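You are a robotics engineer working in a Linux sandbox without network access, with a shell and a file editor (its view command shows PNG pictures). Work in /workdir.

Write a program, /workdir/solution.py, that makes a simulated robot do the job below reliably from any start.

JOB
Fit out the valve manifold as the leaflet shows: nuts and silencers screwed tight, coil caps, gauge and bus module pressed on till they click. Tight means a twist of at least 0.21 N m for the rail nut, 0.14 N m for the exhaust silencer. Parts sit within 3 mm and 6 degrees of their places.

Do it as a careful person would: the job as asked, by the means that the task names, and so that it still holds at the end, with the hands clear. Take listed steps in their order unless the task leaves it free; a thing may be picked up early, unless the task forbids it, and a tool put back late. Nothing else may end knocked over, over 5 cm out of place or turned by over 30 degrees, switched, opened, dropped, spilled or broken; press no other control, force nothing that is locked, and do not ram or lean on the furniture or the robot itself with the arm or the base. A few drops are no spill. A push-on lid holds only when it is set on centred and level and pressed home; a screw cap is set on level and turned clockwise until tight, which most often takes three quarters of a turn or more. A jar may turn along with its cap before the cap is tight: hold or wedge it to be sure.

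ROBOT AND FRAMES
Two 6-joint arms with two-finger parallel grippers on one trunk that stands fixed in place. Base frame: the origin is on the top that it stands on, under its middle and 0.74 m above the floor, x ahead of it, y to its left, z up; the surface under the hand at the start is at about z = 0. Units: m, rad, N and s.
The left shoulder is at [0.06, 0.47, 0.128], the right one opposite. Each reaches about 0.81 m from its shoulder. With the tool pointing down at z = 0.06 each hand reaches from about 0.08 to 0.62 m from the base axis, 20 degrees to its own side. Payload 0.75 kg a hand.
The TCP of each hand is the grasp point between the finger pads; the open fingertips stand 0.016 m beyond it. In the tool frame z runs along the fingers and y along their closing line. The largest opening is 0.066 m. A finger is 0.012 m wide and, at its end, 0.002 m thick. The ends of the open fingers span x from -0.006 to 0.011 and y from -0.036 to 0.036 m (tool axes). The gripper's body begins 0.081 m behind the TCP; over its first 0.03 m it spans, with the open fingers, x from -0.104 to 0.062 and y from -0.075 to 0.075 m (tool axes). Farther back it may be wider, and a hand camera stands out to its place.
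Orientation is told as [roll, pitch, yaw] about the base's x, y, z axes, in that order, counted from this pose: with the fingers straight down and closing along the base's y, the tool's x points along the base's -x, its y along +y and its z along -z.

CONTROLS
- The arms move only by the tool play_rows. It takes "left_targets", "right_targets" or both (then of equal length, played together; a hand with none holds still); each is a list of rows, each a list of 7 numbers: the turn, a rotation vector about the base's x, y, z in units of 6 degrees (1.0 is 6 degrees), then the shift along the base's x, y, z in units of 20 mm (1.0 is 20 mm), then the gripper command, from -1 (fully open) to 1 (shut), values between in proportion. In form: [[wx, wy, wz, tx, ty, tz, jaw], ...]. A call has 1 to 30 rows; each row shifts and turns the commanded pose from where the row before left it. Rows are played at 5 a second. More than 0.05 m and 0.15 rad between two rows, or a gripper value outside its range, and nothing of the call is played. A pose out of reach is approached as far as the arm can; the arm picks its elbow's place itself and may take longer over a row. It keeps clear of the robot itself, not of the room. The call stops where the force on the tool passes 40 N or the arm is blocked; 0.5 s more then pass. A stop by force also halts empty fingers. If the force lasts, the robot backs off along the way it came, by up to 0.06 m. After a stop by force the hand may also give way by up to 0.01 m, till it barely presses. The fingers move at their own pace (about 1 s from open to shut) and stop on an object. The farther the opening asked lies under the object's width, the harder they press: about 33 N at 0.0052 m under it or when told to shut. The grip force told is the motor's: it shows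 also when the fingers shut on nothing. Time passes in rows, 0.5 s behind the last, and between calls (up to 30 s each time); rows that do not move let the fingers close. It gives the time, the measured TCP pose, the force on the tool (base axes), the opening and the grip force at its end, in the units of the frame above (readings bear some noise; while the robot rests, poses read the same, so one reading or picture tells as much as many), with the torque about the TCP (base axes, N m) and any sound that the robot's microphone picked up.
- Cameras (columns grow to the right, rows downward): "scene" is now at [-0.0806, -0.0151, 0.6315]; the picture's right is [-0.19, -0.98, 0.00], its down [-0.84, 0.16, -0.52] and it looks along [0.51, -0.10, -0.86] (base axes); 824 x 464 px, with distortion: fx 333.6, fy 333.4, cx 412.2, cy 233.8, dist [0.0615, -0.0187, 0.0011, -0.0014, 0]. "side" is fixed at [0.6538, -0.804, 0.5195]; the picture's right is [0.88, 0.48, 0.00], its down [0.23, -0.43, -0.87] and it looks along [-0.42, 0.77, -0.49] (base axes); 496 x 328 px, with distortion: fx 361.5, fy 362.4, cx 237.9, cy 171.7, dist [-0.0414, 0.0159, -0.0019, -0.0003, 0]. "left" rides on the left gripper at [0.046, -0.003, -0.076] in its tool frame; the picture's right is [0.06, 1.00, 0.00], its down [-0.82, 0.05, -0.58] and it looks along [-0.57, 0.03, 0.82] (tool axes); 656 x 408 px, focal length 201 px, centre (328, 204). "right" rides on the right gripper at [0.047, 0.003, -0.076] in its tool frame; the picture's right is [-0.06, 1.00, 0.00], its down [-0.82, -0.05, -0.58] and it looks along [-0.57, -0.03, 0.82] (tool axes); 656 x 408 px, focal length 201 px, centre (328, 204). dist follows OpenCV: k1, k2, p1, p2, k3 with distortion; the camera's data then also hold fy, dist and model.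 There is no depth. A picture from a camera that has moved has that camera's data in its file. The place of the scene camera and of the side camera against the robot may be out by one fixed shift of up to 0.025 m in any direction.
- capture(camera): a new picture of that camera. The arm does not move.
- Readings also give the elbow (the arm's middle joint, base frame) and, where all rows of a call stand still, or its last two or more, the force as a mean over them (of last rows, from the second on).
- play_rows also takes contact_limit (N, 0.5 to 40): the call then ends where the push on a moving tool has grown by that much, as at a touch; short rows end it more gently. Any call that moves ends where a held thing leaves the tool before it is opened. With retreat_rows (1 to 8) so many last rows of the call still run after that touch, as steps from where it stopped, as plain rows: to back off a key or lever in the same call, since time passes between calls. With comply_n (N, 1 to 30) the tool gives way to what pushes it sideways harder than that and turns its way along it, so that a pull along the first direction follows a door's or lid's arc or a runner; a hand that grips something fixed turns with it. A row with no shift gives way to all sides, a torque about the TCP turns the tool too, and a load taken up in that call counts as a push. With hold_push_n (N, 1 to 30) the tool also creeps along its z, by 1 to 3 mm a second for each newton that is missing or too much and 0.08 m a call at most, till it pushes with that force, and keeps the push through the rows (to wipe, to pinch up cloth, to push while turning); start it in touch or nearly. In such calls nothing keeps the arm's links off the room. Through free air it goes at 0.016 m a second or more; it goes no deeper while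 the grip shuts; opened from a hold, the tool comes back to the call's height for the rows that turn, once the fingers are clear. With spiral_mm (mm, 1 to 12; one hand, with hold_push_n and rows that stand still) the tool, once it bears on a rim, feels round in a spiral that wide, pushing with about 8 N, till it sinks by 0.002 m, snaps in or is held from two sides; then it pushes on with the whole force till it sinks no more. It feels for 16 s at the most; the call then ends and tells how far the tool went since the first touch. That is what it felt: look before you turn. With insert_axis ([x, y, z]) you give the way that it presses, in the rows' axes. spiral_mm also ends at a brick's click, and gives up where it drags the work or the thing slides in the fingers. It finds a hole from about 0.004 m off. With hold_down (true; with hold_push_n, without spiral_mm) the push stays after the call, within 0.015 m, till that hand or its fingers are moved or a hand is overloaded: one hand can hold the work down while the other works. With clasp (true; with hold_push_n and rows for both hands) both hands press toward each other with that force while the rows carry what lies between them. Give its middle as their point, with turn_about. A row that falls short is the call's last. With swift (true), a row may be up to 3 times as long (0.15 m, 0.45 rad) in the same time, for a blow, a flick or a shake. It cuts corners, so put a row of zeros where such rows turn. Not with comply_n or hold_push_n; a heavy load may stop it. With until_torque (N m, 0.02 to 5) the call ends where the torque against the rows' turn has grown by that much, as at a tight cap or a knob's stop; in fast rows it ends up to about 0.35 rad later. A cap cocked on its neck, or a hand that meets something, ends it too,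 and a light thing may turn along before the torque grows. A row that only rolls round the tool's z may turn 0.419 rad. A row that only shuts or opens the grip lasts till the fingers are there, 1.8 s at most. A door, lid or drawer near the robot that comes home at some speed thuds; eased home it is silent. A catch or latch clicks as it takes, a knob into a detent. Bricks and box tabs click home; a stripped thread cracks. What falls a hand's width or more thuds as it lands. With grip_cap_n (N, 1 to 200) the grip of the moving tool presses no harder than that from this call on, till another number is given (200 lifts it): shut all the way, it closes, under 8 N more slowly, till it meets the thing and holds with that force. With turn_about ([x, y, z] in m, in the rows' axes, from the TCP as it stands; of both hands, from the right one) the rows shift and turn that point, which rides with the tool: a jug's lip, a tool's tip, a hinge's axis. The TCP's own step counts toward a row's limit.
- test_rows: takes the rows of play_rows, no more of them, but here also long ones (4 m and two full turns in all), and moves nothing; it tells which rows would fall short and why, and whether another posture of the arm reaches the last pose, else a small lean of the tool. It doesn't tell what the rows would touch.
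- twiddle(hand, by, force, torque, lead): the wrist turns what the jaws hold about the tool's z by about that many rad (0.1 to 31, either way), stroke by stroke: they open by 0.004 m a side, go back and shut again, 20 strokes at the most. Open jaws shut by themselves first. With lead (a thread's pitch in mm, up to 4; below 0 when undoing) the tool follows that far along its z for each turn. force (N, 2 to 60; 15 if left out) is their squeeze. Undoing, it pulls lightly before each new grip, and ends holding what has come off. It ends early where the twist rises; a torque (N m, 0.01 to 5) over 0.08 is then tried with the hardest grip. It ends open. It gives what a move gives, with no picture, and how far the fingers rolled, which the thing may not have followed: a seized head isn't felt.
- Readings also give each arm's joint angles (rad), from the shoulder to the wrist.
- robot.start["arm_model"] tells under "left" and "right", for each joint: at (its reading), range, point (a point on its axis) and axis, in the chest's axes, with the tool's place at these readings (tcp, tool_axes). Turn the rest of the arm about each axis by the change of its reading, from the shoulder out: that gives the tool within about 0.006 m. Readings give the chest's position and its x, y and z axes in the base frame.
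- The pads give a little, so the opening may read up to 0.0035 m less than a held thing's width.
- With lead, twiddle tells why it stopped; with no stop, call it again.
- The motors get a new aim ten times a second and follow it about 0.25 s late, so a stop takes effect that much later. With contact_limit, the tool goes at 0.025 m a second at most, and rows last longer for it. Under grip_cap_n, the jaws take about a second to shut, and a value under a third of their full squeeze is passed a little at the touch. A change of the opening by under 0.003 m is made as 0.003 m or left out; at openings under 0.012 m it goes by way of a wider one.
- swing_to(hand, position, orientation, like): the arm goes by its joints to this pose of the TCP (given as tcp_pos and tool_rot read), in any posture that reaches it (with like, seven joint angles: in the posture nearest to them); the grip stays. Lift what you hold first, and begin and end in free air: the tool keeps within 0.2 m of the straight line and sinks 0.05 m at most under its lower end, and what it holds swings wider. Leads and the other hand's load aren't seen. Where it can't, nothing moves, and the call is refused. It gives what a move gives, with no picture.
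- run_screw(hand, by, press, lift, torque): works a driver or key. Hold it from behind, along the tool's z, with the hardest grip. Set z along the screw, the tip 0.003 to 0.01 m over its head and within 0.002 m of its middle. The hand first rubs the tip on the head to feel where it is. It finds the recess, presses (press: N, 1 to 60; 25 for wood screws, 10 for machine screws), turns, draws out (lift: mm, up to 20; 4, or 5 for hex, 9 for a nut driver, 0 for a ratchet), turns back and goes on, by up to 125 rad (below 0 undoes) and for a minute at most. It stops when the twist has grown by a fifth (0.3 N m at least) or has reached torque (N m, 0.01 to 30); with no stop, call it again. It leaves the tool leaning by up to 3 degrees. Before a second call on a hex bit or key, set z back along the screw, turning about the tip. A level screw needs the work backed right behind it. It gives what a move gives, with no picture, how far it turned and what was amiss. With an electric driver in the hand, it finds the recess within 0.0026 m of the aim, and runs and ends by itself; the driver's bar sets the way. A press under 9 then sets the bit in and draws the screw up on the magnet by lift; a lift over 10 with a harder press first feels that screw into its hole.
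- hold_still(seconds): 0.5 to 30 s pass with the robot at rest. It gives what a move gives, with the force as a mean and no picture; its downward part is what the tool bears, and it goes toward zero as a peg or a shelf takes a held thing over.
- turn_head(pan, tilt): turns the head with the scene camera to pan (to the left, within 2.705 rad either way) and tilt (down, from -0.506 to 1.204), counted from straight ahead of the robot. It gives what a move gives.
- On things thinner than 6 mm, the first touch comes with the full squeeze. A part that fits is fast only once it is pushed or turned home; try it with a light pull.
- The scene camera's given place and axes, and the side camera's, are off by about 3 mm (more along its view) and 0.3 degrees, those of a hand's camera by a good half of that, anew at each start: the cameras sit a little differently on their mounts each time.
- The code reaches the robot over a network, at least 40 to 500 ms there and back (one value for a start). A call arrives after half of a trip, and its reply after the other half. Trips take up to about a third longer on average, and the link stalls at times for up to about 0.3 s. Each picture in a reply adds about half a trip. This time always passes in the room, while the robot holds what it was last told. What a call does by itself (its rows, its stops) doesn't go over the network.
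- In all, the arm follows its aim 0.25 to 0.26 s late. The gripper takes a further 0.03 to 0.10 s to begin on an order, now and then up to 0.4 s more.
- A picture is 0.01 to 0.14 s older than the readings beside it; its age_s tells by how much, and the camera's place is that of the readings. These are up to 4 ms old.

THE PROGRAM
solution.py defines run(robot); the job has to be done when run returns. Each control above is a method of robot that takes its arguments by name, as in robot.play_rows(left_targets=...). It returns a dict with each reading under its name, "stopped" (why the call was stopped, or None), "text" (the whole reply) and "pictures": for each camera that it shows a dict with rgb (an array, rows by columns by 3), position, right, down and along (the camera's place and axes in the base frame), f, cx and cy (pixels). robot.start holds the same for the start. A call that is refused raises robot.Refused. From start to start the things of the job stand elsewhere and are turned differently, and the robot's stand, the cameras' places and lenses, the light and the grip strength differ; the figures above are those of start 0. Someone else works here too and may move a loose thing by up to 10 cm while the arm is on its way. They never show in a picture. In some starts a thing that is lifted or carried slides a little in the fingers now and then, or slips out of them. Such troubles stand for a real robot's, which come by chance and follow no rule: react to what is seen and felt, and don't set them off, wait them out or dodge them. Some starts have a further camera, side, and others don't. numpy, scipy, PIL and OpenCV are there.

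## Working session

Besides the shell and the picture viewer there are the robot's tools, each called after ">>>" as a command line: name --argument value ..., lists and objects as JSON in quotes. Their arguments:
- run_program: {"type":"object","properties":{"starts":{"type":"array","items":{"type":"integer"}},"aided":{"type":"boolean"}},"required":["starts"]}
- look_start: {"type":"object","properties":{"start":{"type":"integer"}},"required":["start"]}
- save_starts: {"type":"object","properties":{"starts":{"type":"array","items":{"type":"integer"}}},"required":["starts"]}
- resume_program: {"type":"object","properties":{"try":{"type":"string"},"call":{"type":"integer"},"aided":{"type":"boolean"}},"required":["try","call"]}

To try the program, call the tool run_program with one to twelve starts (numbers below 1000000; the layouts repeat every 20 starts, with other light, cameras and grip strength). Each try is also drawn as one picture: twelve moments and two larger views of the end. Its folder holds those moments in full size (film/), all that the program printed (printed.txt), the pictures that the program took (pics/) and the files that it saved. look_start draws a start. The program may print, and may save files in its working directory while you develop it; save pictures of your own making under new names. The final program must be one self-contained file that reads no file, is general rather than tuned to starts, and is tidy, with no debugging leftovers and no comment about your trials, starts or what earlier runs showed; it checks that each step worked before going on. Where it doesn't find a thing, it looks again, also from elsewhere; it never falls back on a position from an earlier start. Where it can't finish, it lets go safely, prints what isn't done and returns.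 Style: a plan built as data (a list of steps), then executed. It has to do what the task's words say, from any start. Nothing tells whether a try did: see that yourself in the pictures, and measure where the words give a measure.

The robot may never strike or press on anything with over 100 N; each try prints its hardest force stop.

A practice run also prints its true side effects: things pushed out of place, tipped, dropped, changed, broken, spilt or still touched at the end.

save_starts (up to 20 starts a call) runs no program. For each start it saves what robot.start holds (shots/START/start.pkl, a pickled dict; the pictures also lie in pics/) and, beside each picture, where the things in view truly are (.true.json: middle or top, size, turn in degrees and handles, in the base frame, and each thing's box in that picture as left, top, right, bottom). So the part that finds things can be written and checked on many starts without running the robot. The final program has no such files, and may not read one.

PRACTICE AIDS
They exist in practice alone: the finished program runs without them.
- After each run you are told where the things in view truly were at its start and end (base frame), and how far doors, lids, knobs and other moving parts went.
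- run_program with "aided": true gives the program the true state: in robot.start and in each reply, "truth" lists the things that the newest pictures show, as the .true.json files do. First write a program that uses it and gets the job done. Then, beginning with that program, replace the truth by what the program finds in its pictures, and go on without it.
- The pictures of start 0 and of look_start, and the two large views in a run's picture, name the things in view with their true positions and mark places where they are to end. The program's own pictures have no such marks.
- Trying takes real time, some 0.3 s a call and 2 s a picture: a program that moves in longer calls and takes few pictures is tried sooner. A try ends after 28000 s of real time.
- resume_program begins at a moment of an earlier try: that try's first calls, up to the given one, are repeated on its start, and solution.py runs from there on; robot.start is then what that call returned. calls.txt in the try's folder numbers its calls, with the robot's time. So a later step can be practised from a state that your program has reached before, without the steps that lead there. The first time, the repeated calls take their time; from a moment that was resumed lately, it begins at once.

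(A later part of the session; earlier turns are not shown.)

>>> run_program --starts '[300,301,302,303,304,305,306,307,308,309,310,311]'

```text
start 300: the program ran to its end; ended at 1422 s after 1425 calls; force stops 0; side effects: none; picture: runs/040_start300/film.png
truly, at the start (base frame, m): blue valve middle [0.396, 0.154, 0.019], turned -156.0 degrees; green valve middle [0.152, 0.025, 0.019], turned 63.0 degrees; blue valve middle [0.129, 0.17, 0.019], turned -66.0 degrees; blanking plate middle [0.159, 0.34, 0.017], turned -28.0 degrees; green valve middle [0.217, 0.048, 0.019], turned -21.0 degrees; blue valve middle [0.304, 0.197, 0.019], turned -111.0 degrees; clamp rail middle [0.43, -0.164, 0.006], turned -87.0 degrees; coil cap middle [0.246, -0.396, 0.013], turned -30.0 degrees; coil cap middle [0.113, -0.357, 0.013], turned -103.0 degrees; coil cap middle [0.226, -0.224, 0.013], turned 50.0 degrees; coil cap middle [0.233, -0.034, 0.013], turned -165.0 degrees; coil cap middle [0.206, -0.398, 0.013], turned -24.0 degrees; rail nut middle [0.374, 0.228, 0.008], turned 166.0 degrees; rail nut middle [0.472, 0.067, 0.008], turned -10.0 degrees; exhaust silencer middle [0.342, -0.323, 0.024], turned -80.0 degrees; exhaust silencer middle [0.292, -0.507, 0.024], turned -31.0 degrees
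truly, at the end (base frame, m): blue valve middle [0.315, -0.185, 0.047], turned -90.0 degrees; green valve middle [0.315, -0.151, 0.047], turned -90.0 degrees; blue valve middle [0.315, -0.015, 0.047], turned -90.0 degrees; blanking plate middle [0.315, -0.117, 0.045], turned -90.0 degrees; green valve middle [0.315, -0.049, 0.047], turned -90.0 degrees; blue valve middle [0.315, -0.083, 0.047], turned -90.0 degrees; clamp rail middle [0.302, -0.1, 0.068], turned 90.0 degrees; coil cap middle [0.33, -0.083, 0.071], turned -90.0 degrees; coil cap middle [0.33, -0.185, 0.071], turned -90.0 degrees; coil cap middle [0.33, -0.015, 0.071], turned -90.0 degrees; coil cap middle [0.33, -0.049, 0.071], turned -90.0 degrees; coil cap middle [0.33, -0.151, 0.071], turned -90.0 degrees; rail nut middle [0.302, 0.022, 0.082], turned 90.0 degrees; rail nut middle [0.302, -0.222, 0.082], turned -60.0 degrees; exhaust silencer middle [0.377, -0.145, 0.043], turned -53.0 degrees; exhaust silencer middle [0.377, -0.21, 0.043], turned 135.0 degrees
press on bus module (the connector): the bus module is not where it was
The manifold is fitted out.

start 301: the program ran to its end; ended at 1271 s after 1346 calls; force stops 0; side effects: none; picture: runs/040_start301/film.png
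truly, at the start (base frame, m): blue valve middle [0.167, 0.024, 0.019], turned 86.0 degrees; green valve middle [0.293, 0.204, 0.019], turned -66.0 degrees; blue valve middle [0.17, 0.113, 0.019], turned 71.0 degrees; blanking plate middle [0.38, 0.374, 0.017], turned -33.0 degrees; green valve middle [0.438, 0.242, 0.019], turned -129.0 degrees; blue valve middle [0.257, 0.385, 0.019], turned -11.0 degrees; clamp rail middle [0.439, 0.011, 0.006], turned -90.0 degrees; coil cap middle [0.222, -0.277, 0.013], turned -168.0 degrees; coil cap middle [0.511, -0.106, 0.013], turned 16.0 degrees; coil cap middle [0.392, -0.178, 0.013], turned -168.0 degrees; coil cap middle [0.343, -0.364, 0.013], turned 95.0 degrees; coil cap middle [0.244, -0.217, 0.013], turned -163.0 degrees; rail nut middle [0.496, 0.014, 0.008], turned 37.0 degrees; rail nut middle [0.643, 0.254, 0.008], turned -145.0 degrees; exhaust silencer middle [0.205, -0.099, 0.024], turned -158.0 degrees; exhaust silencer middle [0.223, -0.348, 0.024], turned -26.0 degrees
truly, at the end (base frame, m): blue valve middle [0.315, 0.017, 0.047], turned -90.0 degrees; green valve middle [0.315, -0.051, 0.047], turned -90.0 degrees; blue valve middle [0.315, 0.085, 0.047], turned -90.0 degrees; blanking plate middle [0.315, -0.017, 0.045], turned -90.0 degrees; green valve middle [0.315, 0.051, 0.047], turned -90.0 degrees; blue valve middle [0.315, -0.085, 0.047], turned -90.0 degrees; clamp rail middle [0.302, 0.0, 0.068], turned -90.0 degrees; coil cap middle [0.33, -0.051, 0.071], turned 179.0 degrees; coil cap middle [0.33, -0.085, 0.071], turned 0.0 degrees; coil cap middle [0.33, 0.017, 0.071], turned 88.0 degrees; coil cap middle [0.33, 0.051, 0.071], turned 179.0 degrees; coil cap middle [0.33, 0.085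, 0.071], turned -180.0 degrees; rail nut middle [0.302, -0.122, 0.082], turned -41.0 degrees; rail nut middle [0.302, 0.122, 0.082], turned 145.0 degrees; exhaust silencer middle [0.377, -0.045, 0.043], turned -104.0 degrees; exhaust silencer middle [0.377, -0.11, 0.043], turned -151.0 degrees
set on blue valve (station 6): the blue valve is not where it was
The manifold is fitted out.

start 302: the program ran to its end; ended at 1419 s after 1401 calls; force stops 0; side effects: none; picture: runs/040_start302/film.png
truly, at the start (base frame, m): blue valve middle [0.233, 0.151, 0.019], turned -148.0 degrees; green valve middle [0.246, 0.373, 0.019], turned 130.0 degrees; blue valve middle [-0.007, 0.132, 0.019], turned -87.0 degrees; blanking plate middle [0.108, 0.174, 0.017], turned -77.0 degrees; green valve middle [0.357, 0.268, 0.019], turned -20.0 degrees; blue valve middle [0.338, 0.166, 0.019], turned -127.0 degrees; clamp rail middle [0.426, -0.08, 0.006], turned 92.0 degrees; coil cap middle [0.272, -0.236, 0.013], turned -85.0 degrees; coil cap middle [0.171, -0.096, 0.013], turned 106.0 degrees; coil cap middle [0.517, -0.361, 0.013], turned -101.0 degrees; coil cap middle [0.468, -0.114, 0.013], turned -151.0 degrees; coil cap middle [0.399, -0.245, 0.013], turned 60.0 degrees; rail nut middle [0.129, 0.025, 0.008], turned -61.0 degrees; rail nut middle [0.384, 0.092, 0.008], turned 141.0 degrees; exhaust silencer middle [0.118, -0.347, 0.024], turned 17.0 degrees; exhaust silencer middle [0.479, -0.206, 0.024], turned 72.0 degrees
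truly, at the end (base frame, m): blue valve middle [0.265, -0.135, 0.047], turned -90.0 degrees; green valve middle [0.265, -0.101, 0.047], turned -90.0 degrees; blue valve middle [0.265, -0.033, 0.047], turned -90.0 degrees; blanking plate middle [0.265, -0.067, 0.045], turned -90.0 degrees; green valve middle [0.265, 0.001, 0.047], turned -90.0 degrees; blue valve middle [0.265, 0.035, 0.047], turned -90.0 degrees; clamp rail middle [0.252, -0.05, 0.068], turned 90.0 degrees; coil cap middle [0.28, -0.033, 0.071], turned -90.0 degrees; coil cap middle [0.28, 0.035, 0.071], turned 0.0 degrees; coil cap middle [0.28, 0.001, 0.071], turned 0.0 degrees; coil cap middle [0.28, -0.135, 0.071], turned 179.0 degrees; coil cap middle [0.28, -0.101, 0.071], turned 0.0 degrees; rail nut middle [0.252, -0.172, 0.082], turned -70.0 degrees; rail nut middle [0.252, 0.072, 0.082], turned 64.0 degrees; exhaust silencer middle [0.327, -0.16, 0.043], turned 1.0 degrees; exhaust silencer middle [0.327, -0.095, 0.043], turned -150.0 degrees
The manifold is fitted out.

start 303: the program ran to its end; ended at 1225 s after 1088 calls; force stops 0; side effects: none; picture: runs/040_start303/film.png
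truly, at the start (base frame, m): blue valve middle [0.13, -0.028, 0.019], turned -140.0 degrees; green valve middle [0.47, 0.143, 0.019], turned 168.0 degrees; blue valve middle [0.31, 0.238, 0.019], turned 15.0 degrees; blanking plate middle [0.423, 0.36, 0.017], turned -79.0 degrees; green valve middle [0.251, 0.245, 0.019], turned 174.0 degrees; blue valve middle [0.416, 0.234, 0.019], turned 92.0 degrees; clamp rail middle [0.419, 0.053, 0.006], turned -93.0 degrees; coil cap middle [0.454, -0.212, 0.013], turned -100.0 degrees; coil cap middle [0.185, -0.108, 0.013], turned -1.0 degrees; coil cap middle [0.262, -0.29, 0.013], turned 60.0 degrees; coil cap middle [0.039, -0.301, 0.013], turned 127.0 degrees; coil cap middle [0.376, -0.062, 0.013], turned -123.0 degrees; rail nut middle [0.132, 0.113, 0.008], turned -173.0 degrees; rail nut middle [0.052, 0.143, 0.008], turned 33.0 degrees; exhaust silencer middle [0.122, -0.212, 0.024], turned -50.0 degrees; exhaust silencer middle [0.213, -0.328, 0.024], turned 140.0 degrees
truly, at the end (base frame, m): blue valve middle [0.265, 0.085, 0.047], turned -90.0 degrees; green valve middle [0.265, -0.051, 0.047], turned -90.0 degrees; blue valve middle [0.265, 0.017, 0.047], turned -90.0 degrees; blanking plate middle [0.265, -0.017, 0.045], turned -90.0 degrees; green valve middle [0.265, 0.051, 0.047], turned -90.0 degrees; blue valve middle [0.265, -0.085, 0.047], turned -90.0 degrees; clamp rail middle [0.252, 0.0, 0.068], turned -90.0 degrees; coil cap middle [0.28, 0.051, 0.071], turned 0.0 degrees; coil cap middle [0.28, 0.085, 0.071], turned -90.0 degrees; coil cap middle [0.28, 0.017, 0.071], turned 90.0 degrees; coil cap middle [0.28, -0.051, 0.071], turned 0.0 degrees; coil cap middle [0.28, -0.085, 0.071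], turned 180.0 degrees; rail nut middle [0.252, 0.122, 0.082], turned -153.0 degrees; rail nut middle [0.252, -0.122, 0.082], turned -29.0 degrees; exhaust silencer middle [0.327, -0.045, 0.043], turned 8.0 degrees; exhaust silencer middle [0.327, -0.11, 0.043], turned 46.0 degrees
The manifold is fitted out.

start 304: the program ran to its end; ended at 1307 s after 1213 calls; force stops 1, the hardest at 40 N; side effects: none; picture: runs/040_start304/film.png
truly, at the start (base frame, m): blue valve middle [0.18, 0.017, 0.019], turned 4.0 degrees; green valve middle [0.367, 0.278, 0.019], turned 113.0 degrees; blue valve middle [0.475, 0.245, 0.019], turned -163.0 degrees; blanking plate middle [0.504, 0.355, 0.017], turned -88.0 degrees; green valve middle [0.234, 0.217, 0.019], turned -3.0 degrees; blue valve middle [0.498, 0.12, 0.019], turned 114.0 degrees; clamp rail middle [0.443, -0.072, 0.006], turned -82.0 degrees; coil cap middle [0.464, -0.398, 0.013], turned 35.0 degrees; coil cap middle [0.232, -0.329, 0.013], turned -1.0 degrees; coil cap middle [0.247, -0.221, 0.013], turned -176.0 degrees; coil cap middle [0.371, -0.409, 0.013], turned 146.0 degrees; coil cap middle [0.194, -0.069, 0.013], turned 111.0 degrees; rail nut middle [0.124, 0.304, 0.008], turned -125.0 degrees; rail nut middle [0.319, 0.35, 0.008], turned 126.0 degrees; exhaust silencer middle [0.622, -0.284, 0.024], turned 171.0 degrees; exhaust silencer middle [0.362, -0.362, 0.024], turned 98.0 degrees
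truly, at the end (base frame, m): blue valve middle [0.315, 0.017, 0.047], turned -90.0 degrees; green valve middle [0.315, -0.051, 0.047], turned -90.0 degrees; blue valve middle [0.315, 0.085, 0.047], turned -90.0 degrees; blanking plate middle [0.315, -0.017, 0.045], turned -90.0 degrees; green valve middle [0.315, 0.051, 0.047], turned -90.0 degrees; blue valve middle [0.315, -0.085, 0.047], turned -90.0 degrees; clamp rail middle [0.302, 0.0, 0.068], turned -90.0 degrees; coil cap middle [0.33, -0.051, 0.071], turned 0.0 degrees; coil cap middle [0.33, -0.085, 0.071], turned 89.0 degrees; coil cap middle [0.33, 0.051, 0.071], turned -90.0 degrees; coil cap middle [0.33, 0.017, 0.071], turned 89.0 degrees; coil cap middle [0.33, 0.085, 0.071], turned 1.0 degrees; rail nut middle [0.302, -0.122, 0.082], turned 152.0 degrees; rail nut middle [0.302, 0.122, 0.082], turned 54.0 degrees; exhaust silencer middle [0.377, -0.11, 0.043], turned -56.0 degrees; exhaust silencer middle [0.377, -0.045, 0.043], turned 150.0 degrees
The manifold is fitted out.

start 305: the program ran to its end; ended at 1478 s after 1359 calls; force stops 0; side effects: none; picture: runs/040_start305/film.png
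truly, at the start (base frame, m): blue valve middle [0.34, 0.506, 0.019], turned 72.0 degrees; green valve middle [0.447, 0.318, 0.019], turned -45.0 degrees; blue valve middle [0.328, 0.57, 0.019], turned -154.0 degrees; blanking plate middle [0.446, 0.212, 0.017], turned 44.0 degrees; green valve middle [0.153, 0.157, 0.019], turned -60.0 degrees; blue valve middle [0.161, 0.295, 0.019], turned 98.0 degrees; clamp rail middle [0.448, 0.021, 0.006], turned -95.0 degrees; coil cap middle [0.246, -0.182, 0.013], turned -108.0 degrees; coil cap middle [0.396, -0.204, 0.013], turned -10.0 degrees; coil cap middle [0.16, -0.215, 0.013], turned 96.0 degrees; coil cap middle [0.219, -0.258, 0.013], turned 39.0 degrees; coil cap middle [0.28, -0.223, 0.013], turned -9.0 degrees; rail nut middle [0.427, 0.384, 0.008], turned -77.0 degrees; rail nut middle [0.362, 0.435, 0.008], turned 79.0 degrees; exhaust silencer middle [0.124, 0.004, 0.024], turned 136.0 degrees; exhaust silencer middle [0.385, -0.069, 0.024], turned 145.0 degrees
truly, at the end (base frame, m): blue valve middle [0.265, 0.117, 0.047], turned -90.0 degrees; green valve middle [0.265, 0.151, 0.047], turned -90.0 degrees; blue valve middle [0.265, 0.185, 0.047], turned -90.0 degrees; blanking plate middle [0.265, 0.083, 0.045], turned -90.0 degrees; green valve middle [0.265, 0.049, 0.047], turned -90.0 degrees; blue valve middle [0.265, 0.015, 0.047], turned -90.0 degrees; clamp rail middle [0.252, 0.1, 0.068], turned -90.0 degrees; coil cap middle [0.28, 0.185, 0.071], turned -90.0 degrees; coil cap middle [0.28, 0.117, 0.071], turned -90.0 degrees; coil cap middle [0.28, 0.151, 0.071], turned 0.0 degrees; coil cap middle [0.28, 0.015, 0.071], turned 90.0 degrees; coil cap middle [0.28, 0.049, 0.071], turned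 90.0 degrees; rail nut middle [0.252, 0.222, 0.082], turned -65.0 degrees; rail nut middle [0.252, -0.022, 0.082], turned -70.0 degrees; exhaust silencer middle [0.327, 0.055, 0.043], turned 31.0 degrees; exhaust silencer middle [0.327, -0.01, 0.043], turned -150.0 degrees
press on coil cap (coil 3): the coil cap is not where it was
The manifold is fitted out.

start 306: the program ran to its end; ended at 1478 s after 1224 calls; force stops 1, the hardest at 40 N; side effects: none; picture: runs/040_start306/film.png
truly, at the start (base frame, m): blue valve middle [0.554, 0.317, 0.019], turned -56.0 degrees; green valve middle [0.278, 0.454, 0.019], turned 82.0 degrees; blue valve middle [0.362, 0.26, 0.019], turned -87.0 degrees; blanking plate middle [0.191, 0.336, 0.017], turned -12.0 degrees; green valve middle [0.641, 0.376, 0.019], turned -91.0 degrees; blue valve middle [0.3, 0.331, 0.019], turned -66.0 degrees; clamp rail middle [0.442, -0.006, 0.006], turned -84.0 degrees; coil cap middle [0.339, -0.277, 0.013], turned 170.0 degrees; coil cap middle [0.25, -0.014, 0.013], turned 136.0 degrees; coil cap middle [0.364, -0.17, 0.013], turned -125.0 degrees; coil cap middle [0.153, -0.279, 0.013], turned 4.0 degrees; coil cap middle [0.084, -0.118, 0.013], turned -30.0 degrees; rail nut middle [0.497, 0.19, 0.008], turned -116.0 degrees; rail nut middle [0.228, 0.131, 0.008], turned -176.0 degrees; exhaust silencer middle [0.227, -0.237, 0.024], turned -75.0 degrees; exhaust silencer middle [0.183, 0.044, 0.024], turned 3.0 degrees
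truly, at the end (base frame, m): blue valve middle [0.315, -0.035, 0.047], turned -90.0 degrees; green valve middle [0.315, 0.101, 0.047], turned -90.0 degrees; blue valve middle [0.315, 0.135, 0.047], turned -90.0 degrees; blanking plate middle [0.315, 0.033, 0.045], turned -91.0 degrees; green valve middle [0.315, -0.001, 0.047], turned -90.0 degrees; blue valve middle [0.315, 0.067, 0.047], turned -90.0 degrees; clamp rail middle [0.302, 0.051, 0.068], turned -90.0 degrees; coil cap middle [0.33, 0.101, 0.071], turned -180.0 degrees; coil cap middle [0.33, -0.035, 0.071], turned -90.0 degrees; coil cap middle [0.33, -0.001, 0.071], turned -90.0 degrees; coil cap middle [0.33, 0.067, 0.071], turned -90.0 degrees; coil cap middle [0.33, 0.135, 0.071], turned -90.0 degrees; rail nut middle [0.302, -0.072, 0.082], turned 150.0 degrees; rail nut middle [0.302, 0.172, 0.082], turned 113.0 degrees; exhaust silencer middle [0.377, -0.06, 0.043], turned -33.0 degrees; exhaust silencer middle [0.377, 0.005, 0.043], turned -101.0 degrees
set on green valve (station 2): the green valve is not where it was
The manifold is fitted out.

start 307: the program ran to its end; ended at 404 s after 524 calls; force stops 0; side effects: none; picture: runs/040_start307/film.png
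truly, at the start (base frame, m): blue valve middle [0.59, 0.283, 0.019], turned 12.0 degrees; green valve middle [0.252, 0.364, 0.019], turned 145.0 degrees; blue valve middle [0.251, 0.426, 0.019], turned -82.0 degrees; blanking plate middle [0.264, 0.262, 0.017], turned 140.0 degrees; green valve middle [0.446, 0.311, 0.019], turned 139.0 degrees; blue valve middle [0.091, 0.288, 0.019], turned -153.0 degrees; clamp rail middle [0.468, 0.047, 0.006], turned -96.0 degrees; coil cap middle [0.185, -0.209, 0.013], turned 57.0 degrees; coil cap middle [0.359, -0.246, 0.013], turned 138.0 degrees; coil cap middle [0.238, -0.155, 0.013], turned 39.0 degrees; coil cap middle [0.254, -0.258, 0.013], turned -60.0 degrees; coil cap middle [0.349, -0.333, 0.013], turned -13.0 degrees; rail nut middle [0.26, 0.201, 0.008], turned -69.0 degrees; rail nut middle [0.328, 0.428, 0.008], turned 61.0 degrees; exhaust silencer middle [0.447, -0.313, 0.024], turned -77.0 degrees; exhaust silencer middle [0.238, -0.417, 0.024], turned -146.0 degrees
truly, at the end (base frame, m): blue valve middle [0.315, 0.017, 0.047], turned -90.0 degrees; green valve middle [0.315, -0.051, 0.047], turned -90.0 degrees; blue valve middle [0.216, 0.449, 0.01], turned 103.0 degrees; blanking plate middle [0.315, -0.017, 0.045], turned -90.0 degrees; green valve middle [0.315, 0.051, 0.047], turned -90.0 degrees; blue valve middle [0.315, 0.085, 0.047], turned -90.0 degrees; clamp rail middle [0.468, 0.047, 0.006], turned -96.0 degrees; coil cap middle [0.185, -0.209, 0.013], turned 57.0 degrees; coil cap middle [0.359, -0.246, 0.013], turned 138.0 degrees; coil cap middle [0.238, -0.155, 0.013], turned 39.0 degrees; coil cap middle [0.254, -0.258, 0.013], turned -60.0 degrees; coil cap middle [0.349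, -0.333, 0.013], turned -13.0 degrees; rail nut middle [0.26, 0.201, 0.008], turned -69.0 degrees; rail nut middle [0.328, 0.428, 0.008], turned 61.0 degrees; exhaust silencer middle [0.447, -0.313, 0.024], turned -77.0 degrees; exhaust silencer middle [0.238, -0.417, 0.024], turned -146.0 degrees
set on blue valve (station 1): the blue valve slipped out of the fingers
set on blue valve (station 3): the blue valve slipped out of the fingers
set on blue valve (station 6): no blue valve was found that can be gripped
set on blue valve (station 6): no blue valve was found that can be gripped
set on blue valve (station 6): no blue valve was found that can be gripped
set on blue valve (station 6): no blue valve was found that can be gripped
set on blue valve (station 6): no blue valve was found that can be gripped
set on blue valve (station 6): no blue valve was found that can be gripped
set on blue valve (station 6): no blue valve was found that can be gripped
set on blue valve (station 6): no blue valve was found that can be gripped
set on blue valve (station 6): no blue valve was found that can be gripped
set on blue valve (station 6): no blue valve was found that can be gripped
Not done: set on blue valve (station 6); inspect blue valve (station 1), green valve (station 2), blue valve (station 3), blanking plate (station 4), green valve (station 5), blue valve (station 6); set on clamp rail (the studs); set on rail nut (stud 1); run down rail nut (stud 1); set on rail nut (stud 2); tighten rail nut (stud 2); tighten rail nut (stud 1); set on exhaust silencer (exhaust 1); tighten exhaust silencer (exhaust 1); set on exhaust silencer (exhaust 2); tighten exhaust silencer (exhaust 2); press on bus module (the connector); press on gauge (the gauge port); press on coil cap (coil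 1); press on coil cap (coil 2); press on coil cap (coil 3); press on coil cap (coil 5); press on coil cap (coil 6)

start 308: the program ran to its end; ended at 1408 s after 1412 calls; force stops 0; side effects: none; picture: runs/040_start308/film.png
truly, at the start (base frame, m): blue valve middle [0.343, 0.363, 0.019], turned -36.0 degrees; green valve middle [0.097, 0.315, 0.019], turned 142.0 degrees; blue valve middle [0.101, 0.091, 0.019], turned 174.0 degrees; blanking plate middle [0.093, 0.22, 0.017], turned 146.0 degrees; green valve middle [0.189, 0.042, 0.019], turned -25.0 degrees; blue valve middle [0.268, 0.191, 0.019], turned -173.0 degrees; clamp rail middle [0.515, -0.041, 0.006], turned 84.0 degrees; coil cap middle [0.183, -0.536, 0.013], turned 10.0 degrees; coil cap middle [0.436, -0.348, 0.013], turned 148.0 degrees; coil cap middle [0.306, -0.312, 0.013], turned 58.0 degrees; coil cap middle [0.191, -0.094, 0.013], turned -40.0 degrees; coil cap middle [0.318, -0.385, 0.013], turned -17.0 degrees; rail nut middle [0.433, -0.006, 0.008], turned 53.0 degrees; rail nut middle [0.517, 0.193, 0.008], turned 9.0 degrees; exhaust silencer middle [0.364, -0.602, 0.024], turned -4.0 degrees; exhaust silencer middle [0.219, -0.361, 0.024], turned -139.0 degrees
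truly, at the end (base frame, m): blue valve middle [0.315, -0.015, 0.047], turned -90.0 degrees; green valve middle [0.315, -0.151, 0.047], turned -90.0 degrees; blue valve middle [0.315, -0.083, 0.047], turned -90.0 degrees; blanking plate middle [0.315, -0.117, 0.045], turned -90.0 degrees; green valve middle [0.315, -0.049, 0.047], turned -90.0 degrees; blue valve middle [0.315, -0.185, 0.047], turned -90.0 degrees; clamp rail middle [0.303, -0.1, 0.068], turned 90.0 degrees; coil cap middle [0.33, -0.151, 0.071], turned -180.0 degrees; coil cap middle [0.33, -0.185, 0.071], turned 89.0 degrees; coil cap middle [0.33, -0.083, 0.071], turned 90.0 degrees; coil cap middle [0.33, -0.015, 0.071], turned 180.0 degrees; coil cap middle [0.33, -0.049, 0.071], turned 90.0 degrees; rail nut middle [0.302, -0.222, 0.082], turned 21.0 degrees; rail nut middle [0.302, 0.022, 0.082], turned -46.0 degrees; exhaust silencer middle [0.377, -0.145, 0.043], turned 44.0 degrees; exhaust silencer middle [0.377, -0.21, 0.043], turned -149.0 degrees
The manifold is fitted out.

start 309: the program ran to its end; ended at 1306 s after 1211 calls; force stops 0; side effects: none; picture: runs/040_start309/film.png
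truly, at the start (base frame, m): blue valve middle [0.588, 0.506, 0.019], turned 161.0 degrees; green valve middle [0.339, 0.313, 0.019], turned -34.0 degrees; blue valve middle [0.225, 0.539, 0.019], turned -67.0 degrees; blanking plate middle [0.489, 0.499, 0.017], turned -157.0 degrees; green valve middle [0.274, 0.314, 0.019], turned -104.0 degrees; blue valve middle [0.386, 0.421, 0.019], turned 11.0 degrees; clamp rail middle [0.49, -0.121, 0.006], turned 69.0 degrees; coil cap middle [0.437, 0.058, 0.013], turned 63.0 degrees; coil cap middle [0.235, -0.108, 0.013], turned 161.0 degrees; coil cap middle [0.18, -0.092, 0.013], turned -139.0 degrees; coil cap middle [0.324, -0.238, 0.013], turned 91.0 degrees; coil cap middle [0.079, -0.159, 0.013], turned 155.0 degrees; rail nut middle [0.45, 0.308, 0.008], turned -23.0 degrees; rail nut middle [0.146, 0.236, 0.008], turned -161.0 degrees; exhaust silencer middle [0.461, 0.187, 0.024], turned -116.0 degrees; exhaust silencer middle [0.32, -0.085, 0.024], turned 0.0 degrees
truly, at the end (base frame, m): blue valve middle [0.315, 0.117, 0.047], turned -90.0 degrees; green valve middle [0.315, 0.049, 0.047], turned -90.0 degrees; blue valve middle [0.315, 0.015, 0.047], turned -90.0 degrees; blanking plate middle [0.315, 0.083, 0.045], turned -90.0 degrees; green valve middle [0.315, 0.151, 0.047], turned -90.0 degrees; blue valve middle [0.315, 0.185, 0.047], turned -90.0 degrees; clamp rail middle [0.302, 0.1, 0.068], turned 90.0 degrees; coil cap middle [0.33, 0.151, 0.071], turned 0.0 degrees; coil cap middle [0.33, 0.117, 0.071], turned -89.0 degrees; coil cap middle [0.33, 0.185, 0.071], turned 90.0 degrees; coil cap middle [0.33, 0.049, 0.07], turned -180.0 degrees; coil cap middle [0.33, 0.015, 0.071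], turned 90.0 degrees; rail nut middle [0.302, 0.222, 0.082], turned 16.0 degrees; rail nut middle [0.302, -0.022, 0.082], turned 35.0 degrees; exhaust silencer middle [0.377, 0.055, 0.043], turned 137.0 degrees; exhaust silencer middle [0.377, -0.01, 0.043], turned 13.0 degrees
set on blue valve (station 6): the blue valve is not where it was
The manifold is fitted out.

start 310: the program ran to its end; ended at 1603 s after 1233 calls; force stops 0; side effects: none; picture: runs/040_start310/film.png
truly, at the start (base frame, m): blue valve middle [0.163, 0.316, 0.019], turned 118.0 degrees; green valve middle [0.326, 0.318, 0.019], turned 153.0 degrees; blue valve middle [0.198, 0.184, 0.019], turned -59.0 degrees; blanking plate middle [0.386, 0.245, 0.017], turned -20.0 degrees; green valve middle [0.122, 0.066, 0.019], turned 10.0 degrees; blue valve middle [0.407, 0.313, 0.019], turned -91.0 degrees; clamp rail middle [0.422, 0.045, 0.006], turned -85.0 degrees; coil cap middle [0.38, -0.126, 0.013], turned -98.0 degrees; coil cap middle [0.118, -0.281, 0.013], turned 29.0 degrees; coil cap middle [0.418, -0.204, 0.013], turned 79.0 degrees; coil cap middle [0.216, -0.24, 0.013], turned 65.0 degrees; coil cap middle [0.185, -0.173, 0.013], turned 149.0 degrees; rail nut middle [0.137, -0.004, 0.008], turned -59.0 degrees; rail nut middle [0.123, 0.258, 0.008], turned 78.0 degrees; exhaust silencer middle [0.447, -0.151, 0.024], turned 158.0 degrees; exhaust silencer middle [0.142, -0.124, 0.024], turned -92.0 degrees
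truly, at the end (base frame, m): blue valve middle [0.265, -0.085, 0.047], turned -90.0 degrees; green valve middle [0.265, -0.051, 0.047], turned -90.0 degrees; blue valve middle [0.265, 0.017, 0.047], turned -90.0 degrees; blanking plate middle [0.265, -0.017, 0.045], turned -90.0 degrees; green valve middle [0.265, 0.051, 0.047], turned -90.0 degrees; blue valve middle [0.265, 0.085, 0.047], turned -90.0 degrees; clamp rail middle [0.252, 0.001, 0.068], turned -90.0 degrees; coil cap middle [0.28, -0.051, 0.071], turned -90.0 degrees; coil cap middle [0.28, -0.085, 0.071], turned 0.0 degrees; coil cap middle [0.28, 0.085, 0.071], turned -179.0 degrees; coil cap middle [0.28, 0.051, 0.071], turned 90.0 degrees; coil cap middle [0.28, 0.017, 0.071], turned 180.0 degrees; rail nut middle [0.252, 0.122, 0.082], turned -53.0 degrees; rail nut middle [0.252, -0.122, 0.082], turned 107.0 degrees; exhaust silencer middle [0.327, -0.045, 0.043], turned -155.0 degrees; exhaust silencer middle [0.327, -0.11, 0.043], turned 149.0 degrees
The manifold is fitted out.

start 311: the program ran to its end; ended at 1587 s after 1544 calls; force stops 0; side effects: none; picture: runs/040_start311/film.png
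truly, at the start (base frame, m): blue valve middle [0.165, 0.192, 0.019], turned 126.0 degrees; green valve middle [0.214, -0.036, 0.019], turned 151.0 degrees; blue valve middle [0.261, 0.14, 0.019], turned 50.0 degrees; blanking plate middle [0.433, 0.219, 0.017], turned -9.0 degrees; green valve middle [0.199, 0.302, 0.019], turned -59.0 degrees; blue valve middle [0.175, 0.1, 0.019], turned -130.0 degrees; clamp rail middle [0.47, -0.227, 0.006], turned -82.0 degrees; coil cap middle [0.571, -0.323, 0.013], turned -161.0 degrees; coil cap middle [0.241, -0.108, 0.013], turned -118.0 degrees; coil cap middle [0.29, -0.357, 0.013], turned -26.0 degrees; coil cap middle [0.024, -0.299, 0.013], turned -96.0 degrees; coil cap middle [0.292, -0.452, 0.013], turned -38.0 degrees; rail nut middle [0.316, 0.202, 0.008], turned 29.0 degrees; rail nut middle [0.571, 0.251, 0.008], turned 59.0 degrees; exhaust silencer middle [0.464, -0.464, 0.024], turned 65.0 degrees; exhaust silencer middle [0.228, -0.402, 0.024], turned -126.0 degrees
truly, at the end (base frame, m): blue valve middle [0.315, -0.185, 0.047], turned -90.0 degrees; green valve middle [0.315, -0.049, 0.047], turned -90.0 degrees; blue valve middle [0.315, -0.015, 0.047], turned -90.0 degrees; blanking plate middle [0.315, -0.117, 0.045], turned -90.0 degrees; green valve middle [0.315, -0.151, 0.047], turned -90.0 degrees; blue valve middle [0.315, -0.083, 0.047], turned -90.0 degrees; clamp rail middle [0.302, -0.099, 0.068], turned -90.0 degrees; coil cap middle [0.33, -0.151, 0.071], turned -90.0 degrees; coil cap middle [0.33, -0.185, 0.071], turned -90.0 degrees; coil cap middle [0.33, -0.015, 0.071], turned 0.0 degrees; coil cap middle [0.33, -0.083, 0.071], turned 180.0 degrees; coil cap middle [0.33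, -0.049, 0.071], turned 90.0 degrees; rail nut middle [0.302, 0.022, 0.082], turned -54.0 degrees; rail nut middle [0.302, -0.222, 0.082], turned 120.0 degrees; exhaust silencer middle [0.377, -0.145, 0.043], turned 112.0 degrees; exhaust silencer middle [0.377, -0.21, 0.043], turned -161.0 degrees
The manifold is fitted out.
```

```bash
cd /workdir && cat runs/040_start307/printed.txt | cut -c1-200 && ls runs/040_start307 && ls runs/040_start307/pics | wc -l && ls runs/040_start307/pics | tail -30 && wc -l src/*.py
```

```text
set on blue valve (station 1): the blue valve slipped out of the fingers
set on blue valve (station 3): the blue valve slipped out of the fingers
set on blue valve (station 6): no blue valve was found that can be gripped
set on blue valve (station 6): no blue valve was found that can be gripped
set on blue valve (station 6): no blue valve was found that can be gripped
set on blue valve (station 6): no blue valve was found that can be gripped
set on blue valve (station 6): no blue valve was found that can be gripped
set on blue valve (station 6): no blue valve was found that can be gripped
set on blue valve (station 6): no blue valve was found that can be gripped
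set on blue valve (station 6): no blue valve was found that can be gripped
set on blue valve (station 6): no blue valve was found that can be gripped
set on blue valve (station 6): no blue valve was found that can be gripped
Not done: set on blue valve (station 6); inspect blue valve (station 1), green valve (station 2), blue valve (station 3), blanking plate (station 4), green valve (station 5), blue valve (station 6); s
calls.txt
film
film.png
pics
printed.txt
solution.py
142
416_left.json
416_left.png
427_left.json
427_left.png
429_left.json
429_left.png
431_left.json
431_left.png
441_left.json
441_left.png
446_left.json
446_left.png
460_left.json
460_left.png
473_left.json
473_left.png
484_left.json
484_left.png
496_left.json
496_left.png
507_left.json
507_left.png
518_left.json
518_left.png
531_left.json
531_left.png
542_left.json
542_left.png
553_left.json
553_left.png
   104 src/a_geometry.py
   154 src/b_solids.py
   207 src/c_shapes.py
   350 src/d_vision.py
   363 src/e_arm.py
   271 src/f_search.py
   270 src/g_bench.py
   212 src/h_grasp.py
   342 src/i_handling.py
   208 src/j_fitting.py
    72 src/k_plan.py
  2553 total
```

View /workdir/runs/040_start307/film.png

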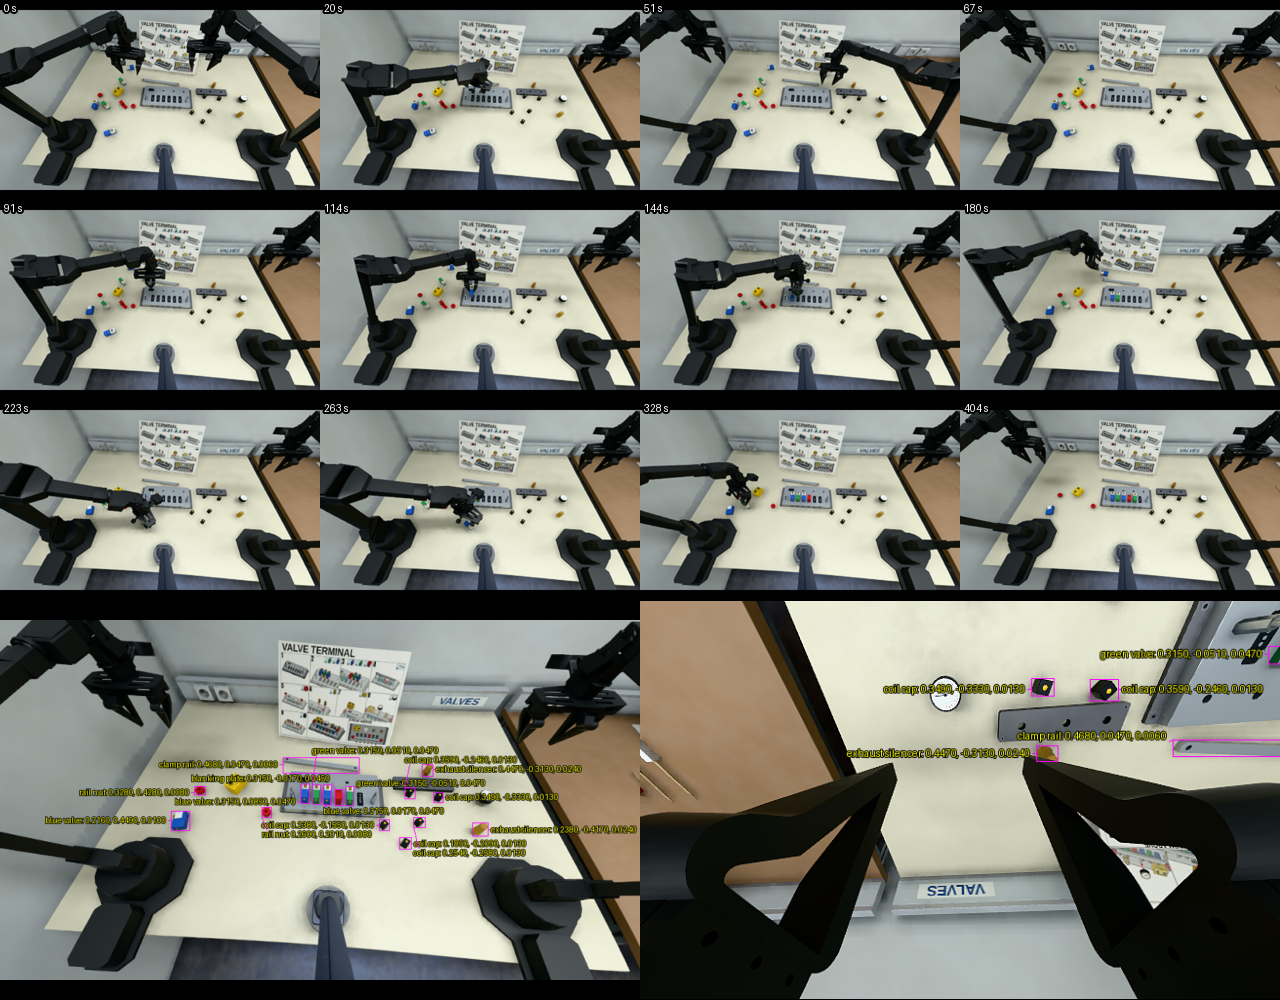

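```bash
cd /workdir; ls dev
```

```text
ba.py
cands.pkl
crops.py
drops.py
e1.py
e2.py
e3.py
e50.py
e51.py
e52.py
e53.py
e54.py
e55.py
ed.py
ends.py
ev1.py
ev2.py
ex0.py
ex1.py
ex2.py
ex3.py
ex4.py
ex5.py
ex6.py
ex_body.py
exlib.py
f.sh
g.sh
geo.py
hgt_snap.pkl
hgt_sol.pkl
hgt_sol_old.pkl
hgt_solg.pkl
hgt_solj.pkl
inject.py
inject_old.py
kin.py
lg.sh
lint.py
lm0.pkl
lm1.pkl
loads.pkl
ml0.pkl
ml1.pkl
ml10.pkl
ml11.pkl
ml12.pkl
ml13.pkl
ml14.pkl
ml15.pkl
ml16.pkl
ml17.pkl
ml18.pkl
ml19.pkl
ml2.pkl
ml3.pkl
ml4.pkl
ml5.pkl
ml6.pkl
ml7.pkl
ml8.pkl
ml9.pkl
mv.py
near.pkl
nearR.pkl
o1
o2
only_gauge.py
pal.pkl
pal.py
peek.py
pl.py
rails.pkl
railsR.pkl
raw.py
rep_snap.pkl
rep_sol.pkl
rep_sol_old.pkl
rep_solg.pkl
rep_solh.pkl
rep_soli.pkl
rep_solj.pkl
rep_solk.pkl
rp.py
show.py
smoke.py
sol.py
sol_old.py
solg.py
solh.py
soli.py
solj.py
solk.py
st.sh
t1.pkl
t1.py
t10.py
t100.py
t101.py
t102.py
t103.py
t104.py
t105.py
t106.py
t107.py
t108.py
t109.py
t11.py
t110.py
t111.py
t112.py
t113.py
t114.py
t115.py
t116.py
t117.py
t118.py
t119.py
t12.py
t120.py
t120s.py
t121.py
t122.py
t122s.py
t123.py
t124.py
t125.py
t13.py
t14.py
t15.py
t16.py
t17.py
t18.py
t19.py
t2.py
t20.py
t21.py
t22.py
t23.py
t24.py
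t25.py
t26.py
t27.py
t28.py
t29.py
t3.pkl
t3.py
t30.py
t31.py
t32.py
t33.py
t34.py
t35.py
t36.py
t37.py
t38.py
t39.py
t4.py
t40.py
t41.py
t42.py
t43.py
t44.py
t45.py
t46.py
t47.py
t48.py
t49.py
t5.py
t50.py
t51.py
t52.py
t53.py
t54.py
t55.py
t56.py
t57.py
t58.py
t59.py
t6.py
t60.py
t61.py
t62.py
t63.py
t64.py
t65.py
t66.py
t67.py
t68.py
t69.py
t7.py
t70.py
t71.py
t8.py
t80.py
t81.py
t82.py
t83.py
t9.py
t90.py
t91.py
t92.py
t93.py
t94.py
t95.py
t96.py
t97.py
t98.py
t99.py
tones.pkl
tr.sh
trace.py
vt.py
x13.py
x14.py
```

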